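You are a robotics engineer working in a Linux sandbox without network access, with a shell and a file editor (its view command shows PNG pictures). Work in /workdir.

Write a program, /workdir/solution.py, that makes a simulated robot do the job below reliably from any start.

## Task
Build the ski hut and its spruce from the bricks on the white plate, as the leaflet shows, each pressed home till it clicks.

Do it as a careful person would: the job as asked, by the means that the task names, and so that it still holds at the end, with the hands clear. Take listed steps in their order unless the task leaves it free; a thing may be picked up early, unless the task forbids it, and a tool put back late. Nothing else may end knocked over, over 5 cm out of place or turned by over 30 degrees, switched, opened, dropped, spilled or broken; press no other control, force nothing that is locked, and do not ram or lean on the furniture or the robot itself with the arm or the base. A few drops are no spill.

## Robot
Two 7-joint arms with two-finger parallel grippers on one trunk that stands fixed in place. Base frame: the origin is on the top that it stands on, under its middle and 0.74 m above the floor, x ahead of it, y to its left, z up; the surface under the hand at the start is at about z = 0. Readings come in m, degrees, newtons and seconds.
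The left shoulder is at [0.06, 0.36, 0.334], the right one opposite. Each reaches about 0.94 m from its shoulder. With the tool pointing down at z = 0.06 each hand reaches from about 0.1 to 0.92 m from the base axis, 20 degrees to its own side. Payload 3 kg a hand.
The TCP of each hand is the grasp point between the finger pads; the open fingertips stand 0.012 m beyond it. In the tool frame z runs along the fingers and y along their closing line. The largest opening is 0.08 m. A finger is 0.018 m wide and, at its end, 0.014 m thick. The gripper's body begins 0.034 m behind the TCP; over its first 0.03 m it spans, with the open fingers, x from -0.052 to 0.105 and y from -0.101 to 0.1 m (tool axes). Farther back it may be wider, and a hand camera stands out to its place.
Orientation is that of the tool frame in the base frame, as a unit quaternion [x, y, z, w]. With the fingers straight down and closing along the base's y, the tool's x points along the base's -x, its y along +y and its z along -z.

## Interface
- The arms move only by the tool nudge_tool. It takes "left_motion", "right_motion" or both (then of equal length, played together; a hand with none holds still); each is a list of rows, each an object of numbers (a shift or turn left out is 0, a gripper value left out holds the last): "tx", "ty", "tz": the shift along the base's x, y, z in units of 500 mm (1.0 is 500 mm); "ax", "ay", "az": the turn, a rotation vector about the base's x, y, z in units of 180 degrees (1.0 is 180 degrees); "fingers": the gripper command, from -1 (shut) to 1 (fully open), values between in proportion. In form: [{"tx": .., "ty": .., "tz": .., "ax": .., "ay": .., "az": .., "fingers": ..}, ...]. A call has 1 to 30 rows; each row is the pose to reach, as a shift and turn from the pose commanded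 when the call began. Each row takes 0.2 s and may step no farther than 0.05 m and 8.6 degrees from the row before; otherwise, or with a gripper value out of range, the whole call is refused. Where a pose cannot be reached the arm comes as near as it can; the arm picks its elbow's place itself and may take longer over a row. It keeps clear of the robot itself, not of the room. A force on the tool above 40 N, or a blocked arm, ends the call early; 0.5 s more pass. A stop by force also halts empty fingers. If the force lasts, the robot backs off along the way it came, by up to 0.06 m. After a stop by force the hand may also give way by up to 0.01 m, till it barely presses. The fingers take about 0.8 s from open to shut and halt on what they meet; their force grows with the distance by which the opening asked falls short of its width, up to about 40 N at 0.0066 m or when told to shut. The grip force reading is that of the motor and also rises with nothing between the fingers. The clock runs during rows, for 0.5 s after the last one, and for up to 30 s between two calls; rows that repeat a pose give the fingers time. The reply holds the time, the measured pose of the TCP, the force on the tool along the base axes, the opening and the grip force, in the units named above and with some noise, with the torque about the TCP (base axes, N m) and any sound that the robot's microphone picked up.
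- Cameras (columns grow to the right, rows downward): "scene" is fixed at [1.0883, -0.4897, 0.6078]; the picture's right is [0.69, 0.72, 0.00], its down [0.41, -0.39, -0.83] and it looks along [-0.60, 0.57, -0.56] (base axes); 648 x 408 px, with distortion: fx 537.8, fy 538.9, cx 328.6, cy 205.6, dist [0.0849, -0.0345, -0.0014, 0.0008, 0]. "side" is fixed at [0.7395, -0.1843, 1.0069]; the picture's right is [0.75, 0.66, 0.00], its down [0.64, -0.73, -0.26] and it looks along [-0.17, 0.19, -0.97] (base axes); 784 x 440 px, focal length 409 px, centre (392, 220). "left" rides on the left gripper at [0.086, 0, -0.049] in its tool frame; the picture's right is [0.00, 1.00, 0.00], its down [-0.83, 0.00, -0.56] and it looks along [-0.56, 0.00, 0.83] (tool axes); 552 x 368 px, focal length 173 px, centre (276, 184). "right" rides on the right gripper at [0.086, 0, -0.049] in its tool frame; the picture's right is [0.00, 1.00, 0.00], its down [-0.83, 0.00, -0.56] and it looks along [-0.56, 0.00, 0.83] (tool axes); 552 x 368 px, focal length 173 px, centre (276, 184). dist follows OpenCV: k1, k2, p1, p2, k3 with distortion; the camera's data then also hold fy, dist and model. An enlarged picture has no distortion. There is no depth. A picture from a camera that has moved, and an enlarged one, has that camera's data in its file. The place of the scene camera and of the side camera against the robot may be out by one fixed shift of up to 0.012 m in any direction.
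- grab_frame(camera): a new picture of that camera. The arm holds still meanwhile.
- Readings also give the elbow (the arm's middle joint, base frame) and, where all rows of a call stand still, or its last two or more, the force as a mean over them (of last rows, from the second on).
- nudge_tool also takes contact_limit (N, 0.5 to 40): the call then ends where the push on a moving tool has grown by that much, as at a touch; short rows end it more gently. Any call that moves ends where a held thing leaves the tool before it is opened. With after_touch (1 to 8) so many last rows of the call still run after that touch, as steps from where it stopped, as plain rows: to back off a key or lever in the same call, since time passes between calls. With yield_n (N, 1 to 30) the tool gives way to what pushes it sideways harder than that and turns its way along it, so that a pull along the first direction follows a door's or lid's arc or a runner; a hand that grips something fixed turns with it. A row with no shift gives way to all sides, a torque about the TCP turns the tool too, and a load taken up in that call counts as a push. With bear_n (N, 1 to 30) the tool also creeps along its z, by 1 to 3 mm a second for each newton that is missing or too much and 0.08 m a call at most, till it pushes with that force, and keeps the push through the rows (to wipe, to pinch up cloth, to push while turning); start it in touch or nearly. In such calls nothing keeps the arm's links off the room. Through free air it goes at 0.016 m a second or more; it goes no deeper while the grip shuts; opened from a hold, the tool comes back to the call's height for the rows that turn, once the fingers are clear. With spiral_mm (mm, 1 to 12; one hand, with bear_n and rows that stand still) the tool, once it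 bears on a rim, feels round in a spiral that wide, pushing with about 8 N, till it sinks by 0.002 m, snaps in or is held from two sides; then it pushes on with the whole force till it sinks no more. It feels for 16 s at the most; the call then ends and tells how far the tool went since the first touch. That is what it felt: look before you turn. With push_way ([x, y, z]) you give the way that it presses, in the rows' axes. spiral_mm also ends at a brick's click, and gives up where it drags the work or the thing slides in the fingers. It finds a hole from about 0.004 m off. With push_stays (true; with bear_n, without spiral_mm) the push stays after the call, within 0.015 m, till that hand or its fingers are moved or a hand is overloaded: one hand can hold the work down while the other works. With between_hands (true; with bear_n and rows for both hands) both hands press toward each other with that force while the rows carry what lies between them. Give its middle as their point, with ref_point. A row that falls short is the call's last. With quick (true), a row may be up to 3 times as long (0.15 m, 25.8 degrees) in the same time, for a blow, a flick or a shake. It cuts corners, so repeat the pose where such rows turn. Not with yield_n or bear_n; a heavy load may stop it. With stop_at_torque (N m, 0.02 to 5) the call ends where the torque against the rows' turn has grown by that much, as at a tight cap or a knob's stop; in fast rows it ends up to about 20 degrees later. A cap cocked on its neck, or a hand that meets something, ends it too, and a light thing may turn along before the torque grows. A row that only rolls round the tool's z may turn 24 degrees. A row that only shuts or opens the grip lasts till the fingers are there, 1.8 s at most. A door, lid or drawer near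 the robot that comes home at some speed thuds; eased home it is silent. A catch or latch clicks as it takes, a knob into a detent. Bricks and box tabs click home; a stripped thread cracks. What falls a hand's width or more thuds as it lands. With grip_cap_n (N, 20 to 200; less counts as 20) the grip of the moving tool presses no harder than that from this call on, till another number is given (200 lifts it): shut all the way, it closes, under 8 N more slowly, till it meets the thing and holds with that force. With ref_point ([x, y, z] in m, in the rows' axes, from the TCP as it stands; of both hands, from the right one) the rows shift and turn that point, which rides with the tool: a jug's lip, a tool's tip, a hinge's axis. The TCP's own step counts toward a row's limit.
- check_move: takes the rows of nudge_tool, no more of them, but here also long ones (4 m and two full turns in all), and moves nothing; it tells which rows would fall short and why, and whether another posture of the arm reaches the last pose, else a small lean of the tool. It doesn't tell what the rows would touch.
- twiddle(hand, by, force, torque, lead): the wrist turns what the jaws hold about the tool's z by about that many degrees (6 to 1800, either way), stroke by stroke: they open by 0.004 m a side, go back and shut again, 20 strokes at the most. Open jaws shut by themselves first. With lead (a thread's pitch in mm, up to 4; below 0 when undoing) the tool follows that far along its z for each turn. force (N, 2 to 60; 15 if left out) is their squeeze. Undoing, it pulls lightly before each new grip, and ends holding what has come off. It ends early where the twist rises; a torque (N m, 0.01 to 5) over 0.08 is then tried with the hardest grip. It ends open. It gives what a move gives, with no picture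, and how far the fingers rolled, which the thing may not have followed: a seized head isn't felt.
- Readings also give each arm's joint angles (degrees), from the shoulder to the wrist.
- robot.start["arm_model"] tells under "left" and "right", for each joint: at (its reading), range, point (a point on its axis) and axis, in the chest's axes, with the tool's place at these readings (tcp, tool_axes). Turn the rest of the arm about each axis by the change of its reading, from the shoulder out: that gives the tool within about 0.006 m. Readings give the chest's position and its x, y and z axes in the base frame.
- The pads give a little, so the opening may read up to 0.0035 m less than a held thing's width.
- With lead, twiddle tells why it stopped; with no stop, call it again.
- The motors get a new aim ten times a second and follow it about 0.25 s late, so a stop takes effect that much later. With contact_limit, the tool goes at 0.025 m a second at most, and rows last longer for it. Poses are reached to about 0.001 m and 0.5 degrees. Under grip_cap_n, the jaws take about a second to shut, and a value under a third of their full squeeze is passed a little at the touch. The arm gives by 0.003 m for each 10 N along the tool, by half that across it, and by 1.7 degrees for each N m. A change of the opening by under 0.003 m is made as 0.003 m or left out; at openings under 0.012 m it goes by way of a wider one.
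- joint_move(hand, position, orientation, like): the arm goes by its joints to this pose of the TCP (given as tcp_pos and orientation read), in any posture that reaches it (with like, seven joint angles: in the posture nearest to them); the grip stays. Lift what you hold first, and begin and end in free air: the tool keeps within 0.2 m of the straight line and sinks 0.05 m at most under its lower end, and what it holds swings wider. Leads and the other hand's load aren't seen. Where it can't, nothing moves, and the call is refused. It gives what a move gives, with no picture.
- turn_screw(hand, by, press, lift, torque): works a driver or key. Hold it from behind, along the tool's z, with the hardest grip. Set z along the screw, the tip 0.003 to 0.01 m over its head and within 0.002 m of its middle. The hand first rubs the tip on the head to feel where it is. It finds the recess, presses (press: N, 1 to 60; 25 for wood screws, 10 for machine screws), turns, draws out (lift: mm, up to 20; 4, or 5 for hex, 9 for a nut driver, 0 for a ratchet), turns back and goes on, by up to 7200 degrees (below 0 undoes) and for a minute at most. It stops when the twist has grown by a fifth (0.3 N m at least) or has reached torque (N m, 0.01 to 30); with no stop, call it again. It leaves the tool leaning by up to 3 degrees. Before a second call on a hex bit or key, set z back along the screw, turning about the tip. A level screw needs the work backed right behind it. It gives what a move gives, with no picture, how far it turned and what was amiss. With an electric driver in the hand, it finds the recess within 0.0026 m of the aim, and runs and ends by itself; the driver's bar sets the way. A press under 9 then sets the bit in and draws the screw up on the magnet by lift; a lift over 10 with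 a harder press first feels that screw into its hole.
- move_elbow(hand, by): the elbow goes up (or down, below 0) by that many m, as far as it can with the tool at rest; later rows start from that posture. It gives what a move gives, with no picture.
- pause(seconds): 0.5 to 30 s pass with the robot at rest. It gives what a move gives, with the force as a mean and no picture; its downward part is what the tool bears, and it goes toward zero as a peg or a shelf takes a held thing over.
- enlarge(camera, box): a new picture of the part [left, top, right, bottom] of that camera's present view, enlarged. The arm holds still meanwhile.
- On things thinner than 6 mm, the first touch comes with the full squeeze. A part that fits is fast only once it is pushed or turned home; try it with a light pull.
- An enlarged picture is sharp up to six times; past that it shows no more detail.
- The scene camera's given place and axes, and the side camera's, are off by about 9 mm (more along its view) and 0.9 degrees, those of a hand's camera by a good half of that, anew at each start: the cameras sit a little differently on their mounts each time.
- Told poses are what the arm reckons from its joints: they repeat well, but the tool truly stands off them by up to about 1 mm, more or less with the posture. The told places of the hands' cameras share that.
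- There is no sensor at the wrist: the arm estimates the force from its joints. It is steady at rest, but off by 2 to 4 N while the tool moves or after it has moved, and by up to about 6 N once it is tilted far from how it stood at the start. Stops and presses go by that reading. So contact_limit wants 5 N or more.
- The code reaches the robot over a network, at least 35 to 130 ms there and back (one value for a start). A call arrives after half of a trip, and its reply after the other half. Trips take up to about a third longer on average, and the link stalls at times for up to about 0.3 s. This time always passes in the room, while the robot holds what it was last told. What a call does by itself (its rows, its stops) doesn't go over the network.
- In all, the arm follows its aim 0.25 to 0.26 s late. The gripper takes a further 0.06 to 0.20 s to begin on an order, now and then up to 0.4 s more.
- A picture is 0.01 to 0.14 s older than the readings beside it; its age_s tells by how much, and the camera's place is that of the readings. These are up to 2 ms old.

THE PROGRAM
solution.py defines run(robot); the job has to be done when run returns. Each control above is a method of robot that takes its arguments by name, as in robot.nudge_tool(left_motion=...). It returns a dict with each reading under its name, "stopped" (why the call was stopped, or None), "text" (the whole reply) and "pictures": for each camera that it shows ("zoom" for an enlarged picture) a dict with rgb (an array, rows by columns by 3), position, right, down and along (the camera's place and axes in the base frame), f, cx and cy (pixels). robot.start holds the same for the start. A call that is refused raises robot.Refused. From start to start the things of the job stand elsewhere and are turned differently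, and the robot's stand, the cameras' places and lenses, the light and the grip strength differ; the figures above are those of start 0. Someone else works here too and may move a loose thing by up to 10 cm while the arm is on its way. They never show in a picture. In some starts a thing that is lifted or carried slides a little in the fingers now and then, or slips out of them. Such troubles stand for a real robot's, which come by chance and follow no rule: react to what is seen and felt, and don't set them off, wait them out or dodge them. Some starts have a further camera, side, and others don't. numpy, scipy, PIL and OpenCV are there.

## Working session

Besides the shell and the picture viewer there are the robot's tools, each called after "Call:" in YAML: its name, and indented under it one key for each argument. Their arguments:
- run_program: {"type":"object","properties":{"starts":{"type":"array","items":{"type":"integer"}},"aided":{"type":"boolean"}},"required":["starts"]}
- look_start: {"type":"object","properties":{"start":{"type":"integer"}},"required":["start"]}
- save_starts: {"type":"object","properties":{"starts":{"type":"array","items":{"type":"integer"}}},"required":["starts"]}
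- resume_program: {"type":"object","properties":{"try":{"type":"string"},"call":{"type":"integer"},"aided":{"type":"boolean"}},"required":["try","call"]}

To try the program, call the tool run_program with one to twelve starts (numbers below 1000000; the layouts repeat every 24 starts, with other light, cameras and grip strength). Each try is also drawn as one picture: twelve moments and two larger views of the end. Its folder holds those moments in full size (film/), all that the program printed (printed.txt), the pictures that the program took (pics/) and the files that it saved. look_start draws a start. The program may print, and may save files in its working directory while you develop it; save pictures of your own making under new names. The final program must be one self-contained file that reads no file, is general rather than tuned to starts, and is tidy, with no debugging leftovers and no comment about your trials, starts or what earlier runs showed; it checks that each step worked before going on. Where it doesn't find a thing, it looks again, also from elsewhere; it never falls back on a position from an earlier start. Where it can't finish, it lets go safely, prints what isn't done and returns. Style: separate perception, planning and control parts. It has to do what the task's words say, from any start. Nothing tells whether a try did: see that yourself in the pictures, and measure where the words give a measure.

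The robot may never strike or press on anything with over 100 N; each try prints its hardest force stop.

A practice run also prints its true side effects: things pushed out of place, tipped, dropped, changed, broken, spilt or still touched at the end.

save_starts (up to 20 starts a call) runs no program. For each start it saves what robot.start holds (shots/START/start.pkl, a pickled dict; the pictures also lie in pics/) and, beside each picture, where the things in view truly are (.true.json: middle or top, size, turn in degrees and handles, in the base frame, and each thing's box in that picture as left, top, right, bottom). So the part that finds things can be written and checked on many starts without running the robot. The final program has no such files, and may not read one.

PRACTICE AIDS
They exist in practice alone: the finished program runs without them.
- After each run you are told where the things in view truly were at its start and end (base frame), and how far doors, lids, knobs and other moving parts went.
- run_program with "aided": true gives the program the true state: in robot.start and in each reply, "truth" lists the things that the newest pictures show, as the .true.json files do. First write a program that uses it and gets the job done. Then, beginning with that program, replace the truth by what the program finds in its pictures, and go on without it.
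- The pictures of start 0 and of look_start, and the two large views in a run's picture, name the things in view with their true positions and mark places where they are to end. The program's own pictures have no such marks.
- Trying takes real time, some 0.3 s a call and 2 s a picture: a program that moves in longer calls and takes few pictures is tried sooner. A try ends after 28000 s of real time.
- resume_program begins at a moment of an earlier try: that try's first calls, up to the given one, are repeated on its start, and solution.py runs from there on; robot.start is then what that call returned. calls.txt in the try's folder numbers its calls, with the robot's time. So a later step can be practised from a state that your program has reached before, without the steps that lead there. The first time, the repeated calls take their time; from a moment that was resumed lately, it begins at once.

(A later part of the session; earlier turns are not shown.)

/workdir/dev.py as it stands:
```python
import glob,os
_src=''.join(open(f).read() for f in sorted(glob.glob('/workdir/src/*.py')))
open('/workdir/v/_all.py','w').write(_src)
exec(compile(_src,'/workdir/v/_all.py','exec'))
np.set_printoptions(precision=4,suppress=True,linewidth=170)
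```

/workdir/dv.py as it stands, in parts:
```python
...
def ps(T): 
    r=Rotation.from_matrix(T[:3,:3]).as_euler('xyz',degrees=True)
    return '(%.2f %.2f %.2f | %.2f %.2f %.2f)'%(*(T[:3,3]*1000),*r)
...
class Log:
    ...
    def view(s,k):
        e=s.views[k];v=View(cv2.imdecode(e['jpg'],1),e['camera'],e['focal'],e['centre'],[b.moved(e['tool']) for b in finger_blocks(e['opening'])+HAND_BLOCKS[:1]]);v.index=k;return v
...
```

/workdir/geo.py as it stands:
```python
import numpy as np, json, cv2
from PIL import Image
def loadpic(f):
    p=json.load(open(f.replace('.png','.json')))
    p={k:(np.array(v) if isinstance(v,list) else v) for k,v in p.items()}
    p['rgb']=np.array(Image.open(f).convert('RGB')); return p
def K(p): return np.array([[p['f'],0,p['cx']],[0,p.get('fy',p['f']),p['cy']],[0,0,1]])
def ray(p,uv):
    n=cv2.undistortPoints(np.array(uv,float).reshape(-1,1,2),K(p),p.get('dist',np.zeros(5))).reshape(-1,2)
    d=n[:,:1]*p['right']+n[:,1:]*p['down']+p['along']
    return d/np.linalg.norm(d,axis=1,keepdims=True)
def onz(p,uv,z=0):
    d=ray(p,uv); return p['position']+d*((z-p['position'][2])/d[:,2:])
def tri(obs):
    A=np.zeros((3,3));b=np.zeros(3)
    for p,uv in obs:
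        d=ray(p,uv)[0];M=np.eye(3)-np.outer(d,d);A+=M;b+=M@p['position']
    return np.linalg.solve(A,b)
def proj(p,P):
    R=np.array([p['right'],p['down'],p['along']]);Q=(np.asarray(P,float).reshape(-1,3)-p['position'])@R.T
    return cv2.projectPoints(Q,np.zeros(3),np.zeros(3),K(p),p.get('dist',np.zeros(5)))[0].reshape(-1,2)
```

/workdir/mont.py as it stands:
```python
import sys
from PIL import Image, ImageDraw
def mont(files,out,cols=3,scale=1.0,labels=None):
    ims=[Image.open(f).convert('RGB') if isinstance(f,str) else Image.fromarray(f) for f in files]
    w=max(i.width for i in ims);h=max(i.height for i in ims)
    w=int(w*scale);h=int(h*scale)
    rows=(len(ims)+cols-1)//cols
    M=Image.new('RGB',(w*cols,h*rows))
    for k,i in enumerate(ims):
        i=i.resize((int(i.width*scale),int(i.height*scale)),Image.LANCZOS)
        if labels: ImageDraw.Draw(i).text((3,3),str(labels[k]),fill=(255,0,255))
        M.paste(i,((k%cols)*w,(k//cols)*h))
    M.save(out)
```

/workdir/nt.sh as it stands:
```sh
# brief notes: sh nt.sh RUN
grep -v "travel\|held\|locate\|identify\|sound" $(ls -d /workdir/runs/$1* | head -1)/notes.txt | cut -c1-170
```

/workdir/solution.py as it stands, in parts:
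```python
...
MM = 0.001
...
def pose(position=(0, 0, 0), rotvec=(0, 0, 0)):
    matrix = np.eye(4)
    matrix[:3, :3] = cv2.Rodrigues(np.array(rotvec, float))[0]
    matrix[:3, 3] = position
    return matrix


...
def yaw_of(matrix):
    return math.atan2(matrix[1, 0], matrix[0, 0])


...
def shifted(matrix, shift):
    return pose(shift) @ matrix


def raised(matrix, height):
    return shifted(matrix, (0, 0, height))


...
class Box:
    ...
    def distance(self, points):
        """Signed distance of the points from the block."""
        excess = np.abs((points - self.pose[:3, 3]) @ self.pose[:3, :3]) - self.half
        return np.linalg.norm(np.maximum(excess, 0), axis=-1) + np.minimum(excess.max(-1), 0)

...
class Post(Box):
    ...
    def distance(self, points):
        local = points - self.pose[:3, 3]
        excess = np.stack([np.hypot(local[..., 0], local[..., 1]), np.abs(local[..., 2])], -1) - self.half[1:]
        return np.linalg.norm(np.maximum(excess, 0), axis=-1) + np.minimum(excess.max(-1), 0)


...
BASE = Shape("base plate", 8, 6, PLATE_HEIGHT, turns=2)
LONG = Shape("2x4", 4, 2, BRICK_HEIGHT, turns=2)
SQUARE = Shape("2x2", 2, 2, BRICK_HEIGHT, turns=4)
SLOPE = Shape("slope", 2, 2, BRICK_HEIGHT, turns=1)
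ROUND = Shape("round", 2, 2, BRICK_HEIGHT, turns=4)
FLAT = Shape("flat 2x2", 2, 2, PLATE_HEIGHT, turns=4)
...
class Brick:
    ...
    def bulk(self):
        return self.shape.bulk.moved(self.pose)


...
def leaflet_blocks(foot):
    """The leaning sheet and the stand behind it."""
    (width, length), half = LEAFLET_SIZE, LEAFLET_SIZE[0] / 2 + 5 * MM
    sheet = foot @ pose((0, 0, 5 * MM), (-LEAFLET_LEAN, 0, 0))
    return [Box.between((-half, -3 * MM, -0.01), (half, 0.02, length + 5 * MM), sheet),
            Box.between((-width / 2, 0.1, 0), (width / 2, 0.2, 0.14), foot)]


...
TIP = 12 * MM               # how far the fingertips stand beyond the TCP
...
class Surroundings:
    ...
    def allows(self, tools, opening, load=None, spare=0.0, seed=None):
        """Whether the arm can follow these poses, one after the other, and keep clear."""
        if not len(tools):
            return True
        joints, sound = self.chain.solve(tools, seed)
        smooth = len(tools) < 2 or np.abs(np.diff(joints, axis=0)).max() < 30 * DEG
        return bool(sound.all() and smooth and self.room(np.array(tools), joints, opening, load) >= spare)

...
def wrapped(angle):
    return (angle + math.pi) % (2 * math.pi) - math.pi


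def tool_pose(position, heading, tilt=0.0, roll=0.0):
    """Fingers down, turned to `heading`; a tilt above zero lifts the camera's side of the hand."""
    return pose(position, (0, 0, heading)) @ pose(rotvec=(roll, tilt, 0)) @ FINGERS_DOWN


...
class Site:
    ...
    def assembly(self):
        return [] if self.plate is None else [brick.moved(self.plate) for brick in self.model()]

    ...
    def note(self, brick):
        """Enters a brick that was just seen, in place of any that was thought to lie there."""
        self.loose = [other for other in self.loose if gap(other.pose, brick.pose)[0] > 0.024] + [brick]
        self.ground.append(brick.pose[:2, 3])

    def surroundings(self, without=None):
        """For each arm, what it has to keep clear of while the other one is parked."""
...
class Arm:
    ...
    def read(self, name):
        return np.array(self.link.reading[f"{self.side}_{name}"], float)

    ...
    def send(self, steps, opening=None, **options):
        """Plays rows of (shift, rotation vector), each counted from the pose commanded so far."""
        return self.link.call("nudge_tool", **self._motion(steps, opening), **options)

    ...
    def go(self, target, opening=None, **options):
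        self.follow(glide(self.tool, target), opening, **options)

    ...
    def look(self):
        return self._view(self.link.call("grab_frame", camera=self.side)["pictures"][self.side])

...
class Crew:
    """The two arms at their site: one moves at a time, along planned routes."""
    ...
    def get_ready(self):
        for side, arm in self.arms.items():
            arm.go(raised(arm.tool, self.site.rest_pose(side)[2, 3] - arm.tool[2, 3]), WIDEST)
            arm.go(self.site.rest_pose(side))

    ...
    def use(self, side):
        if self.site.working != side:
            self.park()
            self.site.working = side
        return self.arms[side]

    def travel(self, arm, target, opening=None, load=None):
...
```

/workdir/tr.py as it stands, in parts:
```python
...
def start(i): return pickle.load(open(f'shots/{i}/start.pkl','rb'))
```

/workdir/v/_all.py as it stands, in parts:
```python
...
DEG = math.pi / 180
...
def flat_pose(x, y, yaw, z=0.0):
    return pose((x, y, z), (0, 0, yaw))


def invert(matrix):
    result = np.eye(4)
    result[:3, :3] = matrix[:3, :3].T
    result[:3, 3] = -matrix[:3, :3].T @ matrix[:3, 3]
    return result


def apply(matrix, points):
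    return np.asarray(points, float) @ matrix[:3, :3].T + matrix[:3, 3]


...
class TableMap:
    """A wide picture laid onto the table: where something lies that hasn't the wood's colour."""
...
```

```bash
cd /workdir && cat > t_tilt.py <<'E'
from dv import *
import sys
for run in sorted(glob.glob('runs/%s*'%sys.argv[1])):
    L=Log(run);out=[];N=L.d['notes']
    clicks=sum('click' in n and '!!' in n for n in N)
    S=L.d.get('states',[])
    for st in S[1:]+[dict(call=10**6,built=L.site['built'])]:
        T=[t for t in L.d['truth'] if t[1]<=st['call']][-1][2]
        pl=[t for t in T if 'base plate' in t[0]]
        if not pl: continue
        P=flat_pose(*pl[0][1][:2],pl[0][2]*DEG);bad=[]
        for n,c,y,t in T:
            l=apply(invert(P),c)
            if abs(l[0])<0.07 and abs(l[1])<0.05 and (t or round(c[2]*1000) not in (5,18,37,56,57,69,76)): bad.append('%s z%d t%d'%(n[:22],round(c[2]*1000),t))
        if bad: out.append((len(st['built']),bad))
    print(run[5:],'built',len(L.site['built']),'clicks',clicks,out[:3],'...',out[-1:] if len(out)>3 else '')
E
python t_tilt.py 020 | cut -c1-420; python t_tilt.py 016 | cut -c1-300
```

```text
020_start1 built 4 clicks 4 [] ... 
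020_start10 built 8 clicks 8 [(3, ['brown two-by-two brick z18 t1']), (4, ['brown two-by-two brick z18 t1'])] ... 
020_start11 built 14 clicks 15 [(7, ['red two-by-two sloped  z57 t1']), (8, ['red two-by-two sloped  z57 t1']), (9, ['red two-by-two sloped  z57 t1'])] ... [(14, ['white two-by-two build z70 t0', 'green two-by-four bric z37 t1', 'green two-by-two slope z60 t0'])]
020_start12 built 8 clicks 8 [] ... 
020_start14 built 16 clicks 16 [(15, ['green two-by-two slope z57 t1']), (15, ['green two-by-two slope z57 t1'])] ... 
020_start3 built 12 clicks 12 [(5, ['brown two-by-four bric z38 t0']), (6, ['brown two-by-four bric z38 t0'])] ... 
020_start4 built 14 clicks 14 [(8, ['red two-by-two sloped  z57 t1']), (8, ['red two-by-two sloped  z57 t1']), (9, ['red two-by-two sloped  z57 t1'])] ... 
020_start5 built 16 clicks 16 [(8, ['red two-by-two sloped  z57 t1']), (8, ['red two-by-two sloped  z57 t1']), (9, ['red two-by-two sloped  z57 t1'])] ... [(15, ['green two-by-two slope z57 t1'])]
020_start6 built 16 clicks 16 [(9, ['red two-by-two sloped  z57 t1']), (10, ['red two-by-two sloped  z57 t1']), (14, ['green two-by-two slope z57 t1'])] ... [(14, ['green two-by-two slope z57 t1'])]
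020_start7 built 16 clicks 16 [(9, ['red two-by-two sloped  z57 t1']), (10, ['red two-by-two sloped  z57 t1']), (12, ['brown round brick z18 t1'])] ... [(15, ['green two-by-two slope z57 t1'])]
020_start8 built 16 clicks 16 [(2, ['yellow two-by-two bric z18 t1']), (3, ['yellow two-by-two bric z18 t1']), (4, ['brown two-by-four bric z38 t0'])] ... [(13, ['white two-by-two build z70 t0'])]
020_start9 built 16 clicks 16 [(6, ['red two-by-two sloped  z57 t1']), (7, ['red two-by-two sloped  z57 t1']), (7, ['red two-by-two sloped  z57 t1'])] ... [(14, ['green two-by-four bric z37 t1', 'green two-by-two slope z56 t1'])]
016_start0 built 16 clicks 16 [(5, ['brown two-by-four bric z38 t0']), (8, ['red two-by-two sloped  z57 t1']), (8, ['red two-by-two sloped  z57 t1'])] ... [(16, ['white two-by-two build z70 t1', 'green two-by-two slope z57 t1'])]
016_start1 built 0 clicks 1 [(0, ['white base plate z400 t0', 'brown two-by-four bric z413 t0'])] ... 
016_start2 built 16 clicks 16 [(5, ['brown two-by-four bric z37 t1']), (6, ['brown two-by-four bric z37 t1']), (7, ['brown two-by-four bric z37 t1', 'red two-by-two sloped  z57 t1'])] ... [(9, ['red two-by-two sloped  z57 t1'])]
016_start3 built 12 clicks 12 [(7, ['red two-by-two sloped  z57 t1']), (8, ['red two-by-two sloped  z57 t1']), (9, ['red two-by-two sloped  z57 t1'])] ... [(12, ['grey two-by-two brick z76 t1'])]
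016_start4 built 10 clicks 10 [(6, ['red two-by-two sloped  z57 t1']), (7, ['red two-by-two sloped  z57 t1']), (8, ['red two-by-two sloped  z57 t1'])] ... [(10, ['red two-by-two sloped  z57 t1', 'red two-by-two sloped  z57 t1'])]
016_start5 built 8 clicks 8 [(8, ['red two-by-two sloped  z57 t1']), (8, ['red two-by-two sloped  z57 t1']), (8, ['red two-by-two sloped  z57 t1', 'red two-by-two sloped  z27 t55'])] ... [(8, ['red two-by-two sloped  z57 t1', 'red two-by-two sloped  z27 t55'])]
```

```bash
cd /workdir && grep -h " press " runs/020_start{5,6,7,8}/notes.txt | cut -c13-150 | awk 'NF>9' | head -40; grep -h "rests\|hover [0-9]" runs/020_*/notes.txt | grep rests | cut -c13-80 | head -50 | paste - - 
```

```text
ress [ 3.2 -0.1  0.1] -0.9/7 -3.0/3 -2.9/8 -4.2/9 -5.2/15 -5.2/2
ress None -1.5/4 -1.5/7 -1.5/10 -1.6/16 -3.2/15 -3.4/20 -5.4/20 -5.5/23 -5.6/1
ress None -2.2/5 -2.4/9 -2.5/13 -2.7/17 -2.9/19 -2.9/24 -5.1/25 -5.8/28 -5.9/2
ress [ 1.8  0.3 -0.5] -1.1/8 -2.9/3 -2.9/7 -4.0/9 -5.3/11 -5.3/-0
press None -2.6/5 -2.6/9 -2.8/12 -3.0/14 -3.1/18 -5.3/18 -6.1/21 -6.0/1
press None -2.7/4 -2.8/7 -2.9/12 -3.1/16 -3.3/20 -3.5/24 -6.3/20 -6.4/1
press None -2.0/7 -2.0/12 -2.0/17 -2.0/22 -2.0/29 -2.2/32 -2.5/35 -2.4/1
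press [0. 0. 0.] -3.0/5 -3.2/4 -3.3/8 -4.8/10 -5.8/13 -5.9/17 -5.9/1
press [3.6 0.8 0. ] -1.3/8 -2.8/7 -2.8/9 -3.2/13 -5.2/13 -5.3/16 -5.5/19 -5.5/24 -5.5/29 -5.6/32 -5.6/37 -5.4/4
press None -2.3/5 -2.3/10 -2.2/15 -2.6/20 -2.9/23 -4.3/22 -4.8/26 -4.8/33 -8.3/27 -8.4/2
ress None -2.8/3 -2.9/8 -3.0/12 -3.2/16 -3.4/18 -3.8/21 -6.2/20 -6.2/1
ress None -1.9/4 -2.0/7 -2.1/11 -2.3/14 -2.6/18 -3.0/20 -3.7/20 -5.3/23 -5.6/29 -5.6/1
ress None -2.4/1 -2.6/3 -2.7/7 -2.8/11 -3.0/14 -3.3/17 -5.6/15 -5.7/-1
press None -2.5/2 -3.0/5 -3.4/8 -3.7/9 -5.5/10 -5.5/14 -5.6/18 -5.4/1
ress None -2.0/5 -2.0/9 -2.1/13 -2.2/17 -2.3/20 -2.3/24 -2.4/28 -2.4/28 -2.5/32 -2.6/36 -3.8/37 -4.0/2
ress [0. 0. 0.] -2.1/4 -3.1/2 -3.2/4 -3.2/7 -3.4/11 -4.0/15 -4.8/18 -6.3/19 -6.3/3
ress None -2.8/3 -3.2/8 -3.2/10 -3.3/14 -3.4/18 -3.5/20 -6.0/21 -6.0/2
ress None -2.9/5 -3.2/10 -3.4/15 -3.5/20 -3.7/22 -6.1/21 -6.4/27 -6.4/3
press None -1.7/5 -2.0/9 -2.7/11 -4.5/12 -4.9/16 -5.0/18 -5.0/22 -4.9/3
ests (-0.07 0.11 3.45 | -0.03 0.48 0.01)	ests (0.11 0.07 3.46 | 1.03 -0.55 0.04)
rests (0.01 0.24 3.51 | 0.43 0.28 -0.06)	ests (-0.30 0.19 3.20 | 0.24 1.02 -0.19)
ests (-0.12 0.03 3.36 | 0.54 0.77 0.10)	rests (-0.10 0.01 3.14 | 0.52 0.30 0.40)
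rests (-0.06 -0.14 3.49 | -0.61 -0.70 -0.29)	ests (0.03 0.21 3.35 | -0.21 0.56 0.00)
rests (0.01 0.18 3.49 | 0.27 -1.73 0.01)	ests (0.27 -0.95 2.91 | -0.21 0.23 -0.18)
rests (0.00 0.08 3.49 | -0.15 -0.29 -0.24)	rests (-0.21 -0.18 3.77 | 0.16 0.15 -0.20)
rests (3.63 1.87 3.95 | -0.35 0.40 0.05)	ests (0.01 0.46 3.04 | 1.33 0.26 -0.00)
rests (0.14 -0.15 3.37 | -0.34 -0.91 -0.42)	rests (0.03 0.09 3.44 | 0.17 -0.26 -0.25)
ests (0.22 0.01 3.54 | 0.49 -0.54 0.01)	rests (-0.27 0.02 3.19 | 0.53 -0.18 -0.13)
rests (-0.17 0.04 3.48 | -0.06 0.59 0.38)	rests (0.28 0.10 0.47 | 0.06 -0.75 0.03)
ests (2.23 -0.03 3.93 | 0.37 0.71 -0.05)	rests (-0.08 0.03 3.41 | 0.42 0.37 0.10)
rests (0.20 -0.11 3.63 | -0.27 0.49 0.12)	ests (0.21 -1.13 4.23 | 0.80 -0.36 0.50)
rests (-0.13 0.02 3.41 | -0.29 -0.63 0.22)	rests (0.38 -2.70 4.24 | 0.39 0.05 -0.02)
ests (-0.24 0.01 3.54 | -0.11 0.40 -0.01)	rests (0.07 -0.22 3.54 | -0.26 -1.69 -0.18)
rests (-0.46 -0.03 3.66 | -0.19 0.36 -0.14)	ests (0.31 0.05 3.13 | -0.25 -1.20 0.06)
rests (0.09 0.14 3.59 | -0.44 0.50 -0.36)	rests (0.03 -0.17 3.64 | 0.11 -0.10 0.29)
ests (-0.11 0.12 3.68 | 0.41 0.09 0.01)	rests (0.20 0.06 3.62 | -1.35 -1.03 0.22)
rests (-0.36 0.20 3.57 | -0.04 -0.48 0.23)	
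```

```bash
cd /workdir && sh nt.sh 020_start1 | grep -A6 "relay" | head -12 | cut -c1-150; sh nt.sh 020_start3 | grep -A8 "relay" | head -12| cut -c1-150;  python - <<'E'
from dv import *
ims=[]
for run in ('020_start1','020_start3'):
    L=Log(run);k=int([n for n in L.d['notes'] if "isn't free" in n][0].split()[1][1:])
    v=L.view(k);T=TableMap(v,[]);o=T.view.rgb.copy();o[~T.seen]//=3;o[T.odd]=(255,0,255)
    ims.append(np.hstack([v.rgb,cv2.resize(o,(368,368))]));print(T.wood,ps(L.views[k]['tool']))
Image.fromarray(np.vstack(ims)).save('v/a.png')
E
```

```text
 266.6 v72 PLAN brown 2x4 [0.888 0.1  ] left relay to [ 0.69 -0.03] grasp (-5.25 5.53 21.90 | 177.21 -46.72 -40.21)  askew room 12 6 cpu 1.0
 270.3 v72 elbow
 273.7 v72 elbow
 275.4 v72 elbow
 280.4 v75 fingers 0 0.0308 32.9 (881.00 99.50 22.10 | 177.01 -46.46 14.79)
 283.3 v75 elbow
 287.1 v75 elbow
 186.2 v53 PLAN brown 2x2 [0.831 0.043] left relay to [0.72 0.03] grasp (0.00 2.70 22.10 | 180.00 22.00 90.00)   room 24 11 cpu 0.3
 188.6 v53 elbow
 195.8 v53 elbow
 200.7 v53 elbow
 202.4 v53 elbow
 207.2 v56 fingers 0 0.0308 41.7 (827.90 45.00 22.10 | 179.95 22.03 140.57)
 210.0 v56 elbow
 213.3 v56 elbow
 217.4 v57 fingers 0.0448 0.0448 0.0 (720.30 32.20 22.00 | -179.90 21.79 95.22)
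--
 579.5 v142 PLAN green 2x4 [0.227 0.274] right relay to [0.48 0.09] grasp (-18.95 -18.53 18.70 | -177.16 -26.60 -0.05)  askew room 8 30 cpu 7.6
 596.0 v142 elbow
[ 5.0035  0.1041 -0.1874] (673.60 -55.70 84.70 | 177.24 -46.51 59.28)
[ 5.0273  0.086  -0.1542] (450.60 115.40 123.30 | -177.02 -26.51 -72.39)
```

View /workdir/v/a.png

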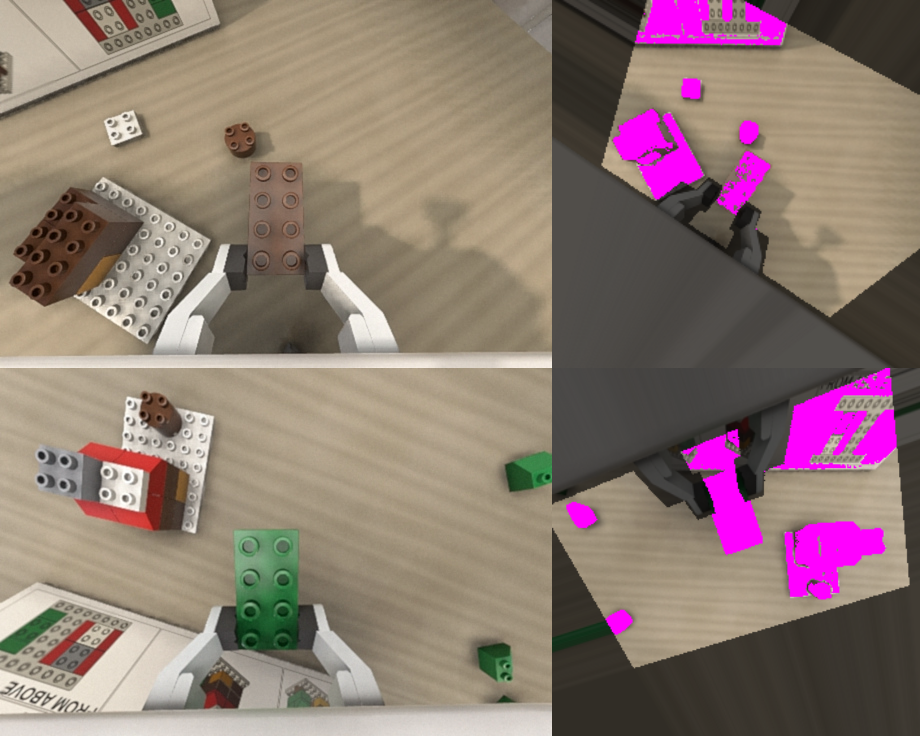

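```bash
cd /workdir && grep -B4 -A3 "passed its limit" runs/020_start4/notes.txt | grep -v "locate\|identify" | cut -c1-210; grep -n "stopped\|limit" runs/020_start{5,6,10,14}/notes.txt | grep -v "left the tool" | cut -c1-150; sh nt.sh 020_start4 | grep -B12 -A3 "missed" | cut -c1-170; sh nt.sh 020_start9 | grep -B7 -A12 "missed" | grep -v elbow| cut -c1-170
```

```text
 243.4 v74 rests (0.22 0.01 3.54 | 0.49 -0.54 0.01)
 245.7 v74 fingers 0 0.0 21.4 (489.70 -102.70 60.50 | 179.98 0.16 79.20)
 250.3 v74 !! nudge_tool stopped in row 2 (left hand): the force on the tool passed its limit at 40 N (the readings are from after the stop); the commanded pose is now the measured one ['heard: click']
 250.3 v74 press None -1.7/6 -1.9/9 -3.5/10 -4.6/2
 252.2 v74 fingers 0.04 0.04 0.0 (489.40 -102.10 71.50 | 179.91 0.07 79.20)
--
 699.2 v166 elbow
 701.1 v166 elbow
 701.1 v166 travel right [0.171 0.239 0.077] 119 q [66, 31, 12, 122, 4, 16, -46] want [80, 31, 0, 121, 22, 18, -59]
 705.8 v169 !! nudge_tool stopped in row 1 (right hand): the force on the tool passed its limit at 72 N (the readings are from after the stop); the commanded pose is now the measured one []
 705.8 v169 fingers 0 0.0016 0.0 (172.80 252.00 27.20 | -177.20 13.88 -60.70)
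 705.8 v169 HINDERED the fingers have missed the green slope
runs/020_start5/notes.txt:538: 795.2 v186 !! nudge_tool stopped in row 1 (right hand): the force on the tool passed its limit at 40 N (the readings ar
runs/020_start6/notes.txt:310: 426.2 v130 !! nudge_tool stopped in row 2 (left hand): the force on the tool passed its limit at 41 N (the readings are
runs/020_start10/notes.txt:345: 473.4 v131 !! nudge_tool stopped in row 2 (right hand): the force on the tool passed its limit at 41 N (the readings a
runs/020_start14/notes.txt:506: 735.1 v176 !! nudge_tool stopped in row 2 (right hand): the force on the tool passed its limit at 40 N (the readings a
runs/020_start14/notes.txt:529: 765.5 v183 !! nudge_tool stopped in row 2 (right hand): the force on the tool passed its limit at 41 N (the readings a
runs/020_start14/notes.txt:553: 821.5 v190 !! nudge_tool stopped in row 3 (right hand): the force on the tool changed by as much as was asked; the com
 668.5 v164     off seat (0.54 0.14 6.18 | -0.32 -0.29 0.26)
 670.6 v165     off seat (0.31 -0.12 5.96 | 0.18 -0.20 -0.12)
 676.3 v165 !! nudge_tool None ['heard: click']
 677.1 v165 press None -2.8/4 -3.2/8 -3.4/10 -4.6/11 -6.4/12 -6.5/2
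 678.5 v165 fingers 0.0678 0.0679 0.1 (495.10 -2.80 44.70 | -179.87 0.34 79.13)
 679.3 v166 STATE 15 call 805
 679.3 v166 PLAN green slope [0.165 0.262] right relay to [ 0.38 -0.  ] grasp (9.92 13.44 17.00 | -177.73 13.18 69.95)  askew room 12 14 cpu 6.9
 692.3 v166 elbow
 699.2 v166 elbow
 701.1 v166 elbow
 705.8 v169 !! nudge_tool stopped in row 1 (right hand): the force on the tool passed its limit at 72 N (the readings are from after the stop); the commanded pose is now 
 705.8 v169 fingers 0 0.0016 0.0 (172.80 252.00 27.20 | -177.20 13.88 -60.70)
 705.8 v169 HINDERED the fingers have missed the green slope
 707.9 v171 STATE 16 call 832
 707.9 v171 PLAN green slope [0.33  0.178] right relay to [0.41 0.06] grasp (-6.43 -1.38 14.23 | -179.42 1.56 -39.45)  askew room 13 6 cpu 7.1
 723.5 v174 fingers 0 0.0432 27.2 (324.40 181.10 14.30 | -179.40 1.25 -80.02)
 438.1 v113 press None -1.8/5 -2.1/7 -3.1/8 -4.3/13 -4.4/19 -4.4/21 -4.2/1
 440.4 v113 fingers 0.04 0.04 0.1 (410.40 55.00 109.70 | 179.66 0.01 2.98)
 440.4 v114 STATE 9 call 490
 440.4 v114 PLAN red slope [0.077 0.096] right relay to [0.27 0.12] grasp (-6.34 -2.64 16.96 | -178.77 -22.93 43.31)  askew room 16 6 cpu 6.2
 466.4 v117 fingers 0 0.0 30.9 (82.60 92.40 17.00 | -178.56 -22.53 162.83)
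 466.4 v117 HINDERED the fingers have missed the red slope
 469.4 v119 STATE 10 call 514
 469.4 v119 PLAN red slope [-0.003  0.105] right relay to [0.24 0.12] grasp (-7.57 -12.25 17.84 | -177.86 -38.24 92.89)  askew room 16 9 cpu 10.7
 491.3 v122 fingers 0 0.031 45.1 (11.20 101.70 17.90 | -177.84 -38.05 -156.06)
 503.8 v123 fingers 0.045 0.045 0.1 (249.10 127.90 18.10 | -177.69 -38.04 -111.13)
 504.9 v124 STATE 11 call 549
 504.9 v124 PLAN red slope [0.244 0.114] right seat 8 grasp (-6.00 0.00 22.70 | 180.00 0.00 180.00) hover  room 11 0 cpu 0.1
```

```bash
cd /workdir
cat > exp_common.py <<'E'
def parse(name):
    sh=BASE if 'base' in name else LONG if 'four' in name else SLOPE if 'slop' in name else ROUND if 'round' in name else FLAT if 'plate' in name else SQUARE
    return sh,name.split()[0]
def true_site(robot):
    crew=Crew(robot);CUR['link']=crew.link;site=crew.site
    for t in robot.start['truth']:
        sh,col=parse(t['name']);P=flat_pose(*t['centre'][:2],t['yaw']*DEG)
        if sh is BASE: site.plate=P
        else: site.note(Brick(sh,col,P))
    site.furniture=leaflet_blocks(flat_pose(0.523,0.236,0))
    crew.get_ready();return crew
def truth_near(crew,arm,p):
    arm.look();T=crew.link.reading['truth'];t=min(T,key=lambda t:math.dist(t['centre'][:2],p[:2]));return t
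E
cat > exp_a.py <<'E'
def run(robot):
    crew=true_site(robot);site=crew.site
    slopes=[b for b in site.loose if b.shape is SLOPE];sq=[b for b in site.loose if b.shape in (SQUARE,ROUND,LONG)]
    cases=[(0,180,(-8,0)),(0,90,(-8,0)),(45,180,(-8,0)),(-25,90,(-8,0)),(45,90,(-8,-4)),(45,0,(-8,0)),(45,135,(-8,0)),(-25,180,(-8,0)),(45,45,(0,0)),(-25,0,(0,0))]
    for k,(tilt,way,pt) in enumerate(cases):
        for b in (slopes if pt[0] else sq):
            if b not in site.loose: continue
            d=b.pose[:3,:3]@(math.cos(way*DEG),math.sin(way*DEG),0)
            heading=math.atan2(d[1],d[0])+(0 if tilt>0 else math.pi)
            tool=tool_pose(apply(b.pose,(pt[0]*MM,pt[1]*MM,23.3*MM)),heading,tilt*DEG)@pose((0.009*np.sign(tilt),0,-TIP))
            end=shifted(tool,0.04*d);ar=site.surroundings(without=b)
            others=[o for o in site.loose+site.assembly() if o is not b]
            if min(o.bulk.distance(b.bulk.pose[:3,3]+0.04*d) for o in others)<0.03: continue
            side=next((s for s in ar if ar[s].allows([raised(tool,0.05),tool,end,raised(end,0.05)],0,spare=0.004)),None)
            if not side: continue
            try:
                arm=crew.use(side);crew.travel(arm,raised(tool,0.05),0.0);arm.go(raised(tool,0.003));f0=arm.read('wrist_force')
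                arm.send([((0,0,-0.005),(0,0,0))]*2);f1=arm.read('wrist_force');z=arm.tool[2,3]-tool[2,3]
                F=[]
                for n in range(2):
                    arm.send([(0.005*j*d,(0,0,0)) for j in (1,2,3,4)]);f=arm.read('wrist_force')-f0;F.append('%.1f/%.1f'%(f@d,f[2]))
                arm.go(raised(arm.tool,0.05))
                t=truth_near(crew,arm,b.pose[:3,3]+0.04*d);m=np.array(t['centre'])-b.pose[:3,3]
                print(k,b,'tilt',tilt,'way',way,'lean',round(float(-tool[:3,2]@d),2),'z %.1f'%(z*1e3),'N %.1f'%(f1-f0)[2],F,'moved %.0f side %.0f'%(m@d*1e3,np.cross(d,m)[2]*1e3),'turn',round(wrapped(t['yaw']*DEG-yaw_of(b.pose))/DEG),'tilt',t['tilt'])
                site.loose.remove(b)
                if t['tilt']<5: nb=Brick(b.shape,b.colour,flat_pose(*t['centre'][:2],t['yaw']*DEG));site.note(nb);(slopes if pt[0] else sq).append(nb)
            except Hindered as e: print(k,e)
            break
        else: print(k,'none')
E
cat src/*.py dev_log.py exp_common.py exp_a.py > solution.py; python -c "import solution"
```

```text
(no output)
```

Call:
run_program:
  starts: [0]
  aided: true

```text
start 0: the program ran to its end; ended at 131 s after 128 calls; force stops 0; side effects: none; picture: runs/021_start0/film.png
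truly, at the start (base frame, m): white base plate middle [0.539, 0.055, 0.005], turned -178.0 degrees; brown two-by-four brick middle [0.79, 0.116, 0.012], turned -4.0 degrees; brown two-by-two brick middle [0.662, 0.057, 0.012], turned -3.0 degrees; yellow two-by-two brick middle [0.391, 0.074, 0.012], turned 158.0 degrees; brown two-by-four brick middle [0.159, 0.202, 0.012], turned -146.0 degrees; brown two-by-four brick middle [0.676, 0.114, 0.012], turned -164.0 degrees; red two-by-two sloped brick middle [0.533, -0.11, 0.012], turned 96.0 degrees; red two-by-two sloped brick middle [0.238, 0.07, 0.012], turned -172.0 degrees; red two-by-two sloped brick middle [0.545, 0.149, 0.012], turned -83.0 degrees; red two-by-two sloped brick middle [0.658, 0.184, 0.012], turned 139.0 degrees; grey two-by-two brick middle [0.711, -0.135, 0.012], turned 147.0 degrees; white two-by-two building plate middle [0.634, -0.051, 0.005], turned -12.0 degrees; brown round brick middle [0.789, -0.054, 0.012], turned 108.0 degrees; green two-by-four brick middle [0.352, -0.034, 0.012], turned 174.0 degrees; green two-by-two sloped brick middle [0.182, -0.053, 0.012], turned -77.0 degrees; green two-by-two sloped brick middle [0.531, -0.043, 0.012], turned 50.0 degrees
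truly, at the end (base frame, m): white base plate middle [0.539, 0.055, 0.005], turned -178.0 degrees; brown two-by-four brick middle [0.79, 0.116, 0.012], turned -4.0 degrees; brown two-by-two brick middle [0.699, 0.055, 0.012], turned -3.0 degrees; yellow two-by-two brick middle [0.391, 0.074, 0.012], turned 158.0 degrees; brown two-by-four brick middle [0.152, 0.164, 0.012], turned -146.0 degrees; brown two-by-four brick middle [0.676, 0.114, 0.012], turned -164.0 degrees; red two-by-two sloped brick middle [0.504, -0.191, 0.012], turned 96.0 degrees; red two-by-two sloped brick middle [0.244, 0.033, 0.012], turned -172.0 degrees; red two-by-two sloped brick middle [0.545, 0.149, 0.012], turned -83.0 degrees; red two-by-two sloped brick middle [0.635, 0.156, 0.012], turned 129.0 degrees; grey two-by-two brick middle [0.711, -0.135, 0.012], turned 147.0 degrees; white two-by-two building plate middle [0.634, -0.051, 0.005], turned -12.0 degrees; brown round brick middle [0.789, -0.054, 0.012], turned 108.0 degrees; green two-by-four brick middle [0.352, -0.034, 0.012], turned 174.0 degrees; green two-by-two sloped brick middle [0.181, -0.052, 0.012], turned -77.0 degrees; green two-by-two sloped brick middle [0.492, -0.046, 0.012], turned 50.0 degrees
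0 red slope tilt 0 way 180 lean 0.0 z 0.4 N 6.1 ['-2.6/4.7', '0.5/4.6'] moved 37 side 1 turn 0 tilt 0
1 red slope tilt 0 way 90 lean 0.0 z 0.3 N 6.2 ['-2.7/4.9', '-3.1/3.3'] moved 37 side 1 turn 0 tilt 0
2 green slope tilt 45 way 180 lean 0.71 z -0.1 N 8.8 ['-4.4/7.9', '-3.6/8.9'] moved 40 side -0 turn 0 tilt 0
3 red slope tilt -25 way 90 lean 0.42 z -1.6 N 1.6 ['-3.5/1.8', '-4.0/-1.0'] moved 36 side 1 turn -10 tilt 0
4 red slope tilt 45 way 90 lean 0.71 z 0.1 N 4.2 ['-2.4/3.3', '-0.8/3.7'] moved 39 side -0 turn 0 tilt 0
5 green slope tilt 45 way 0 lean 0.71 z -0.0 N 6.3 ['-2.9/4.8', '-5.1/4.9'] moved 39 side -1 turn 0 tilt 0
6 green slope tilt 45 way 135 lean 0.71 z -1.3 N 3.0 ['-6.4/2.3', '-4.1/1.7'] moved 39 side -0 turn 0 tilt 0
7 red slope tilt -25 way 180 lean 0.42 z 0.2 N 5.3 ['-2.2/4.3', '-0.2/4.3'] moved 40 side 1 turn 0 tilt 0
8 brown 2x4 tilt 45 way 45 lean 0.71 z 0.1 N 8.7 ['-4.2/9.7', '-3.2/8.4'] moved 39 side 0 turn 0 tilt 0
9 brown 2x2 tilt -25 way 0 lean 0.42 z -1.8 N -1.7 ['-0.4/-3.1', '-0.9/-2.7'] moved 37 side -0 turn 0 tilt 0
```

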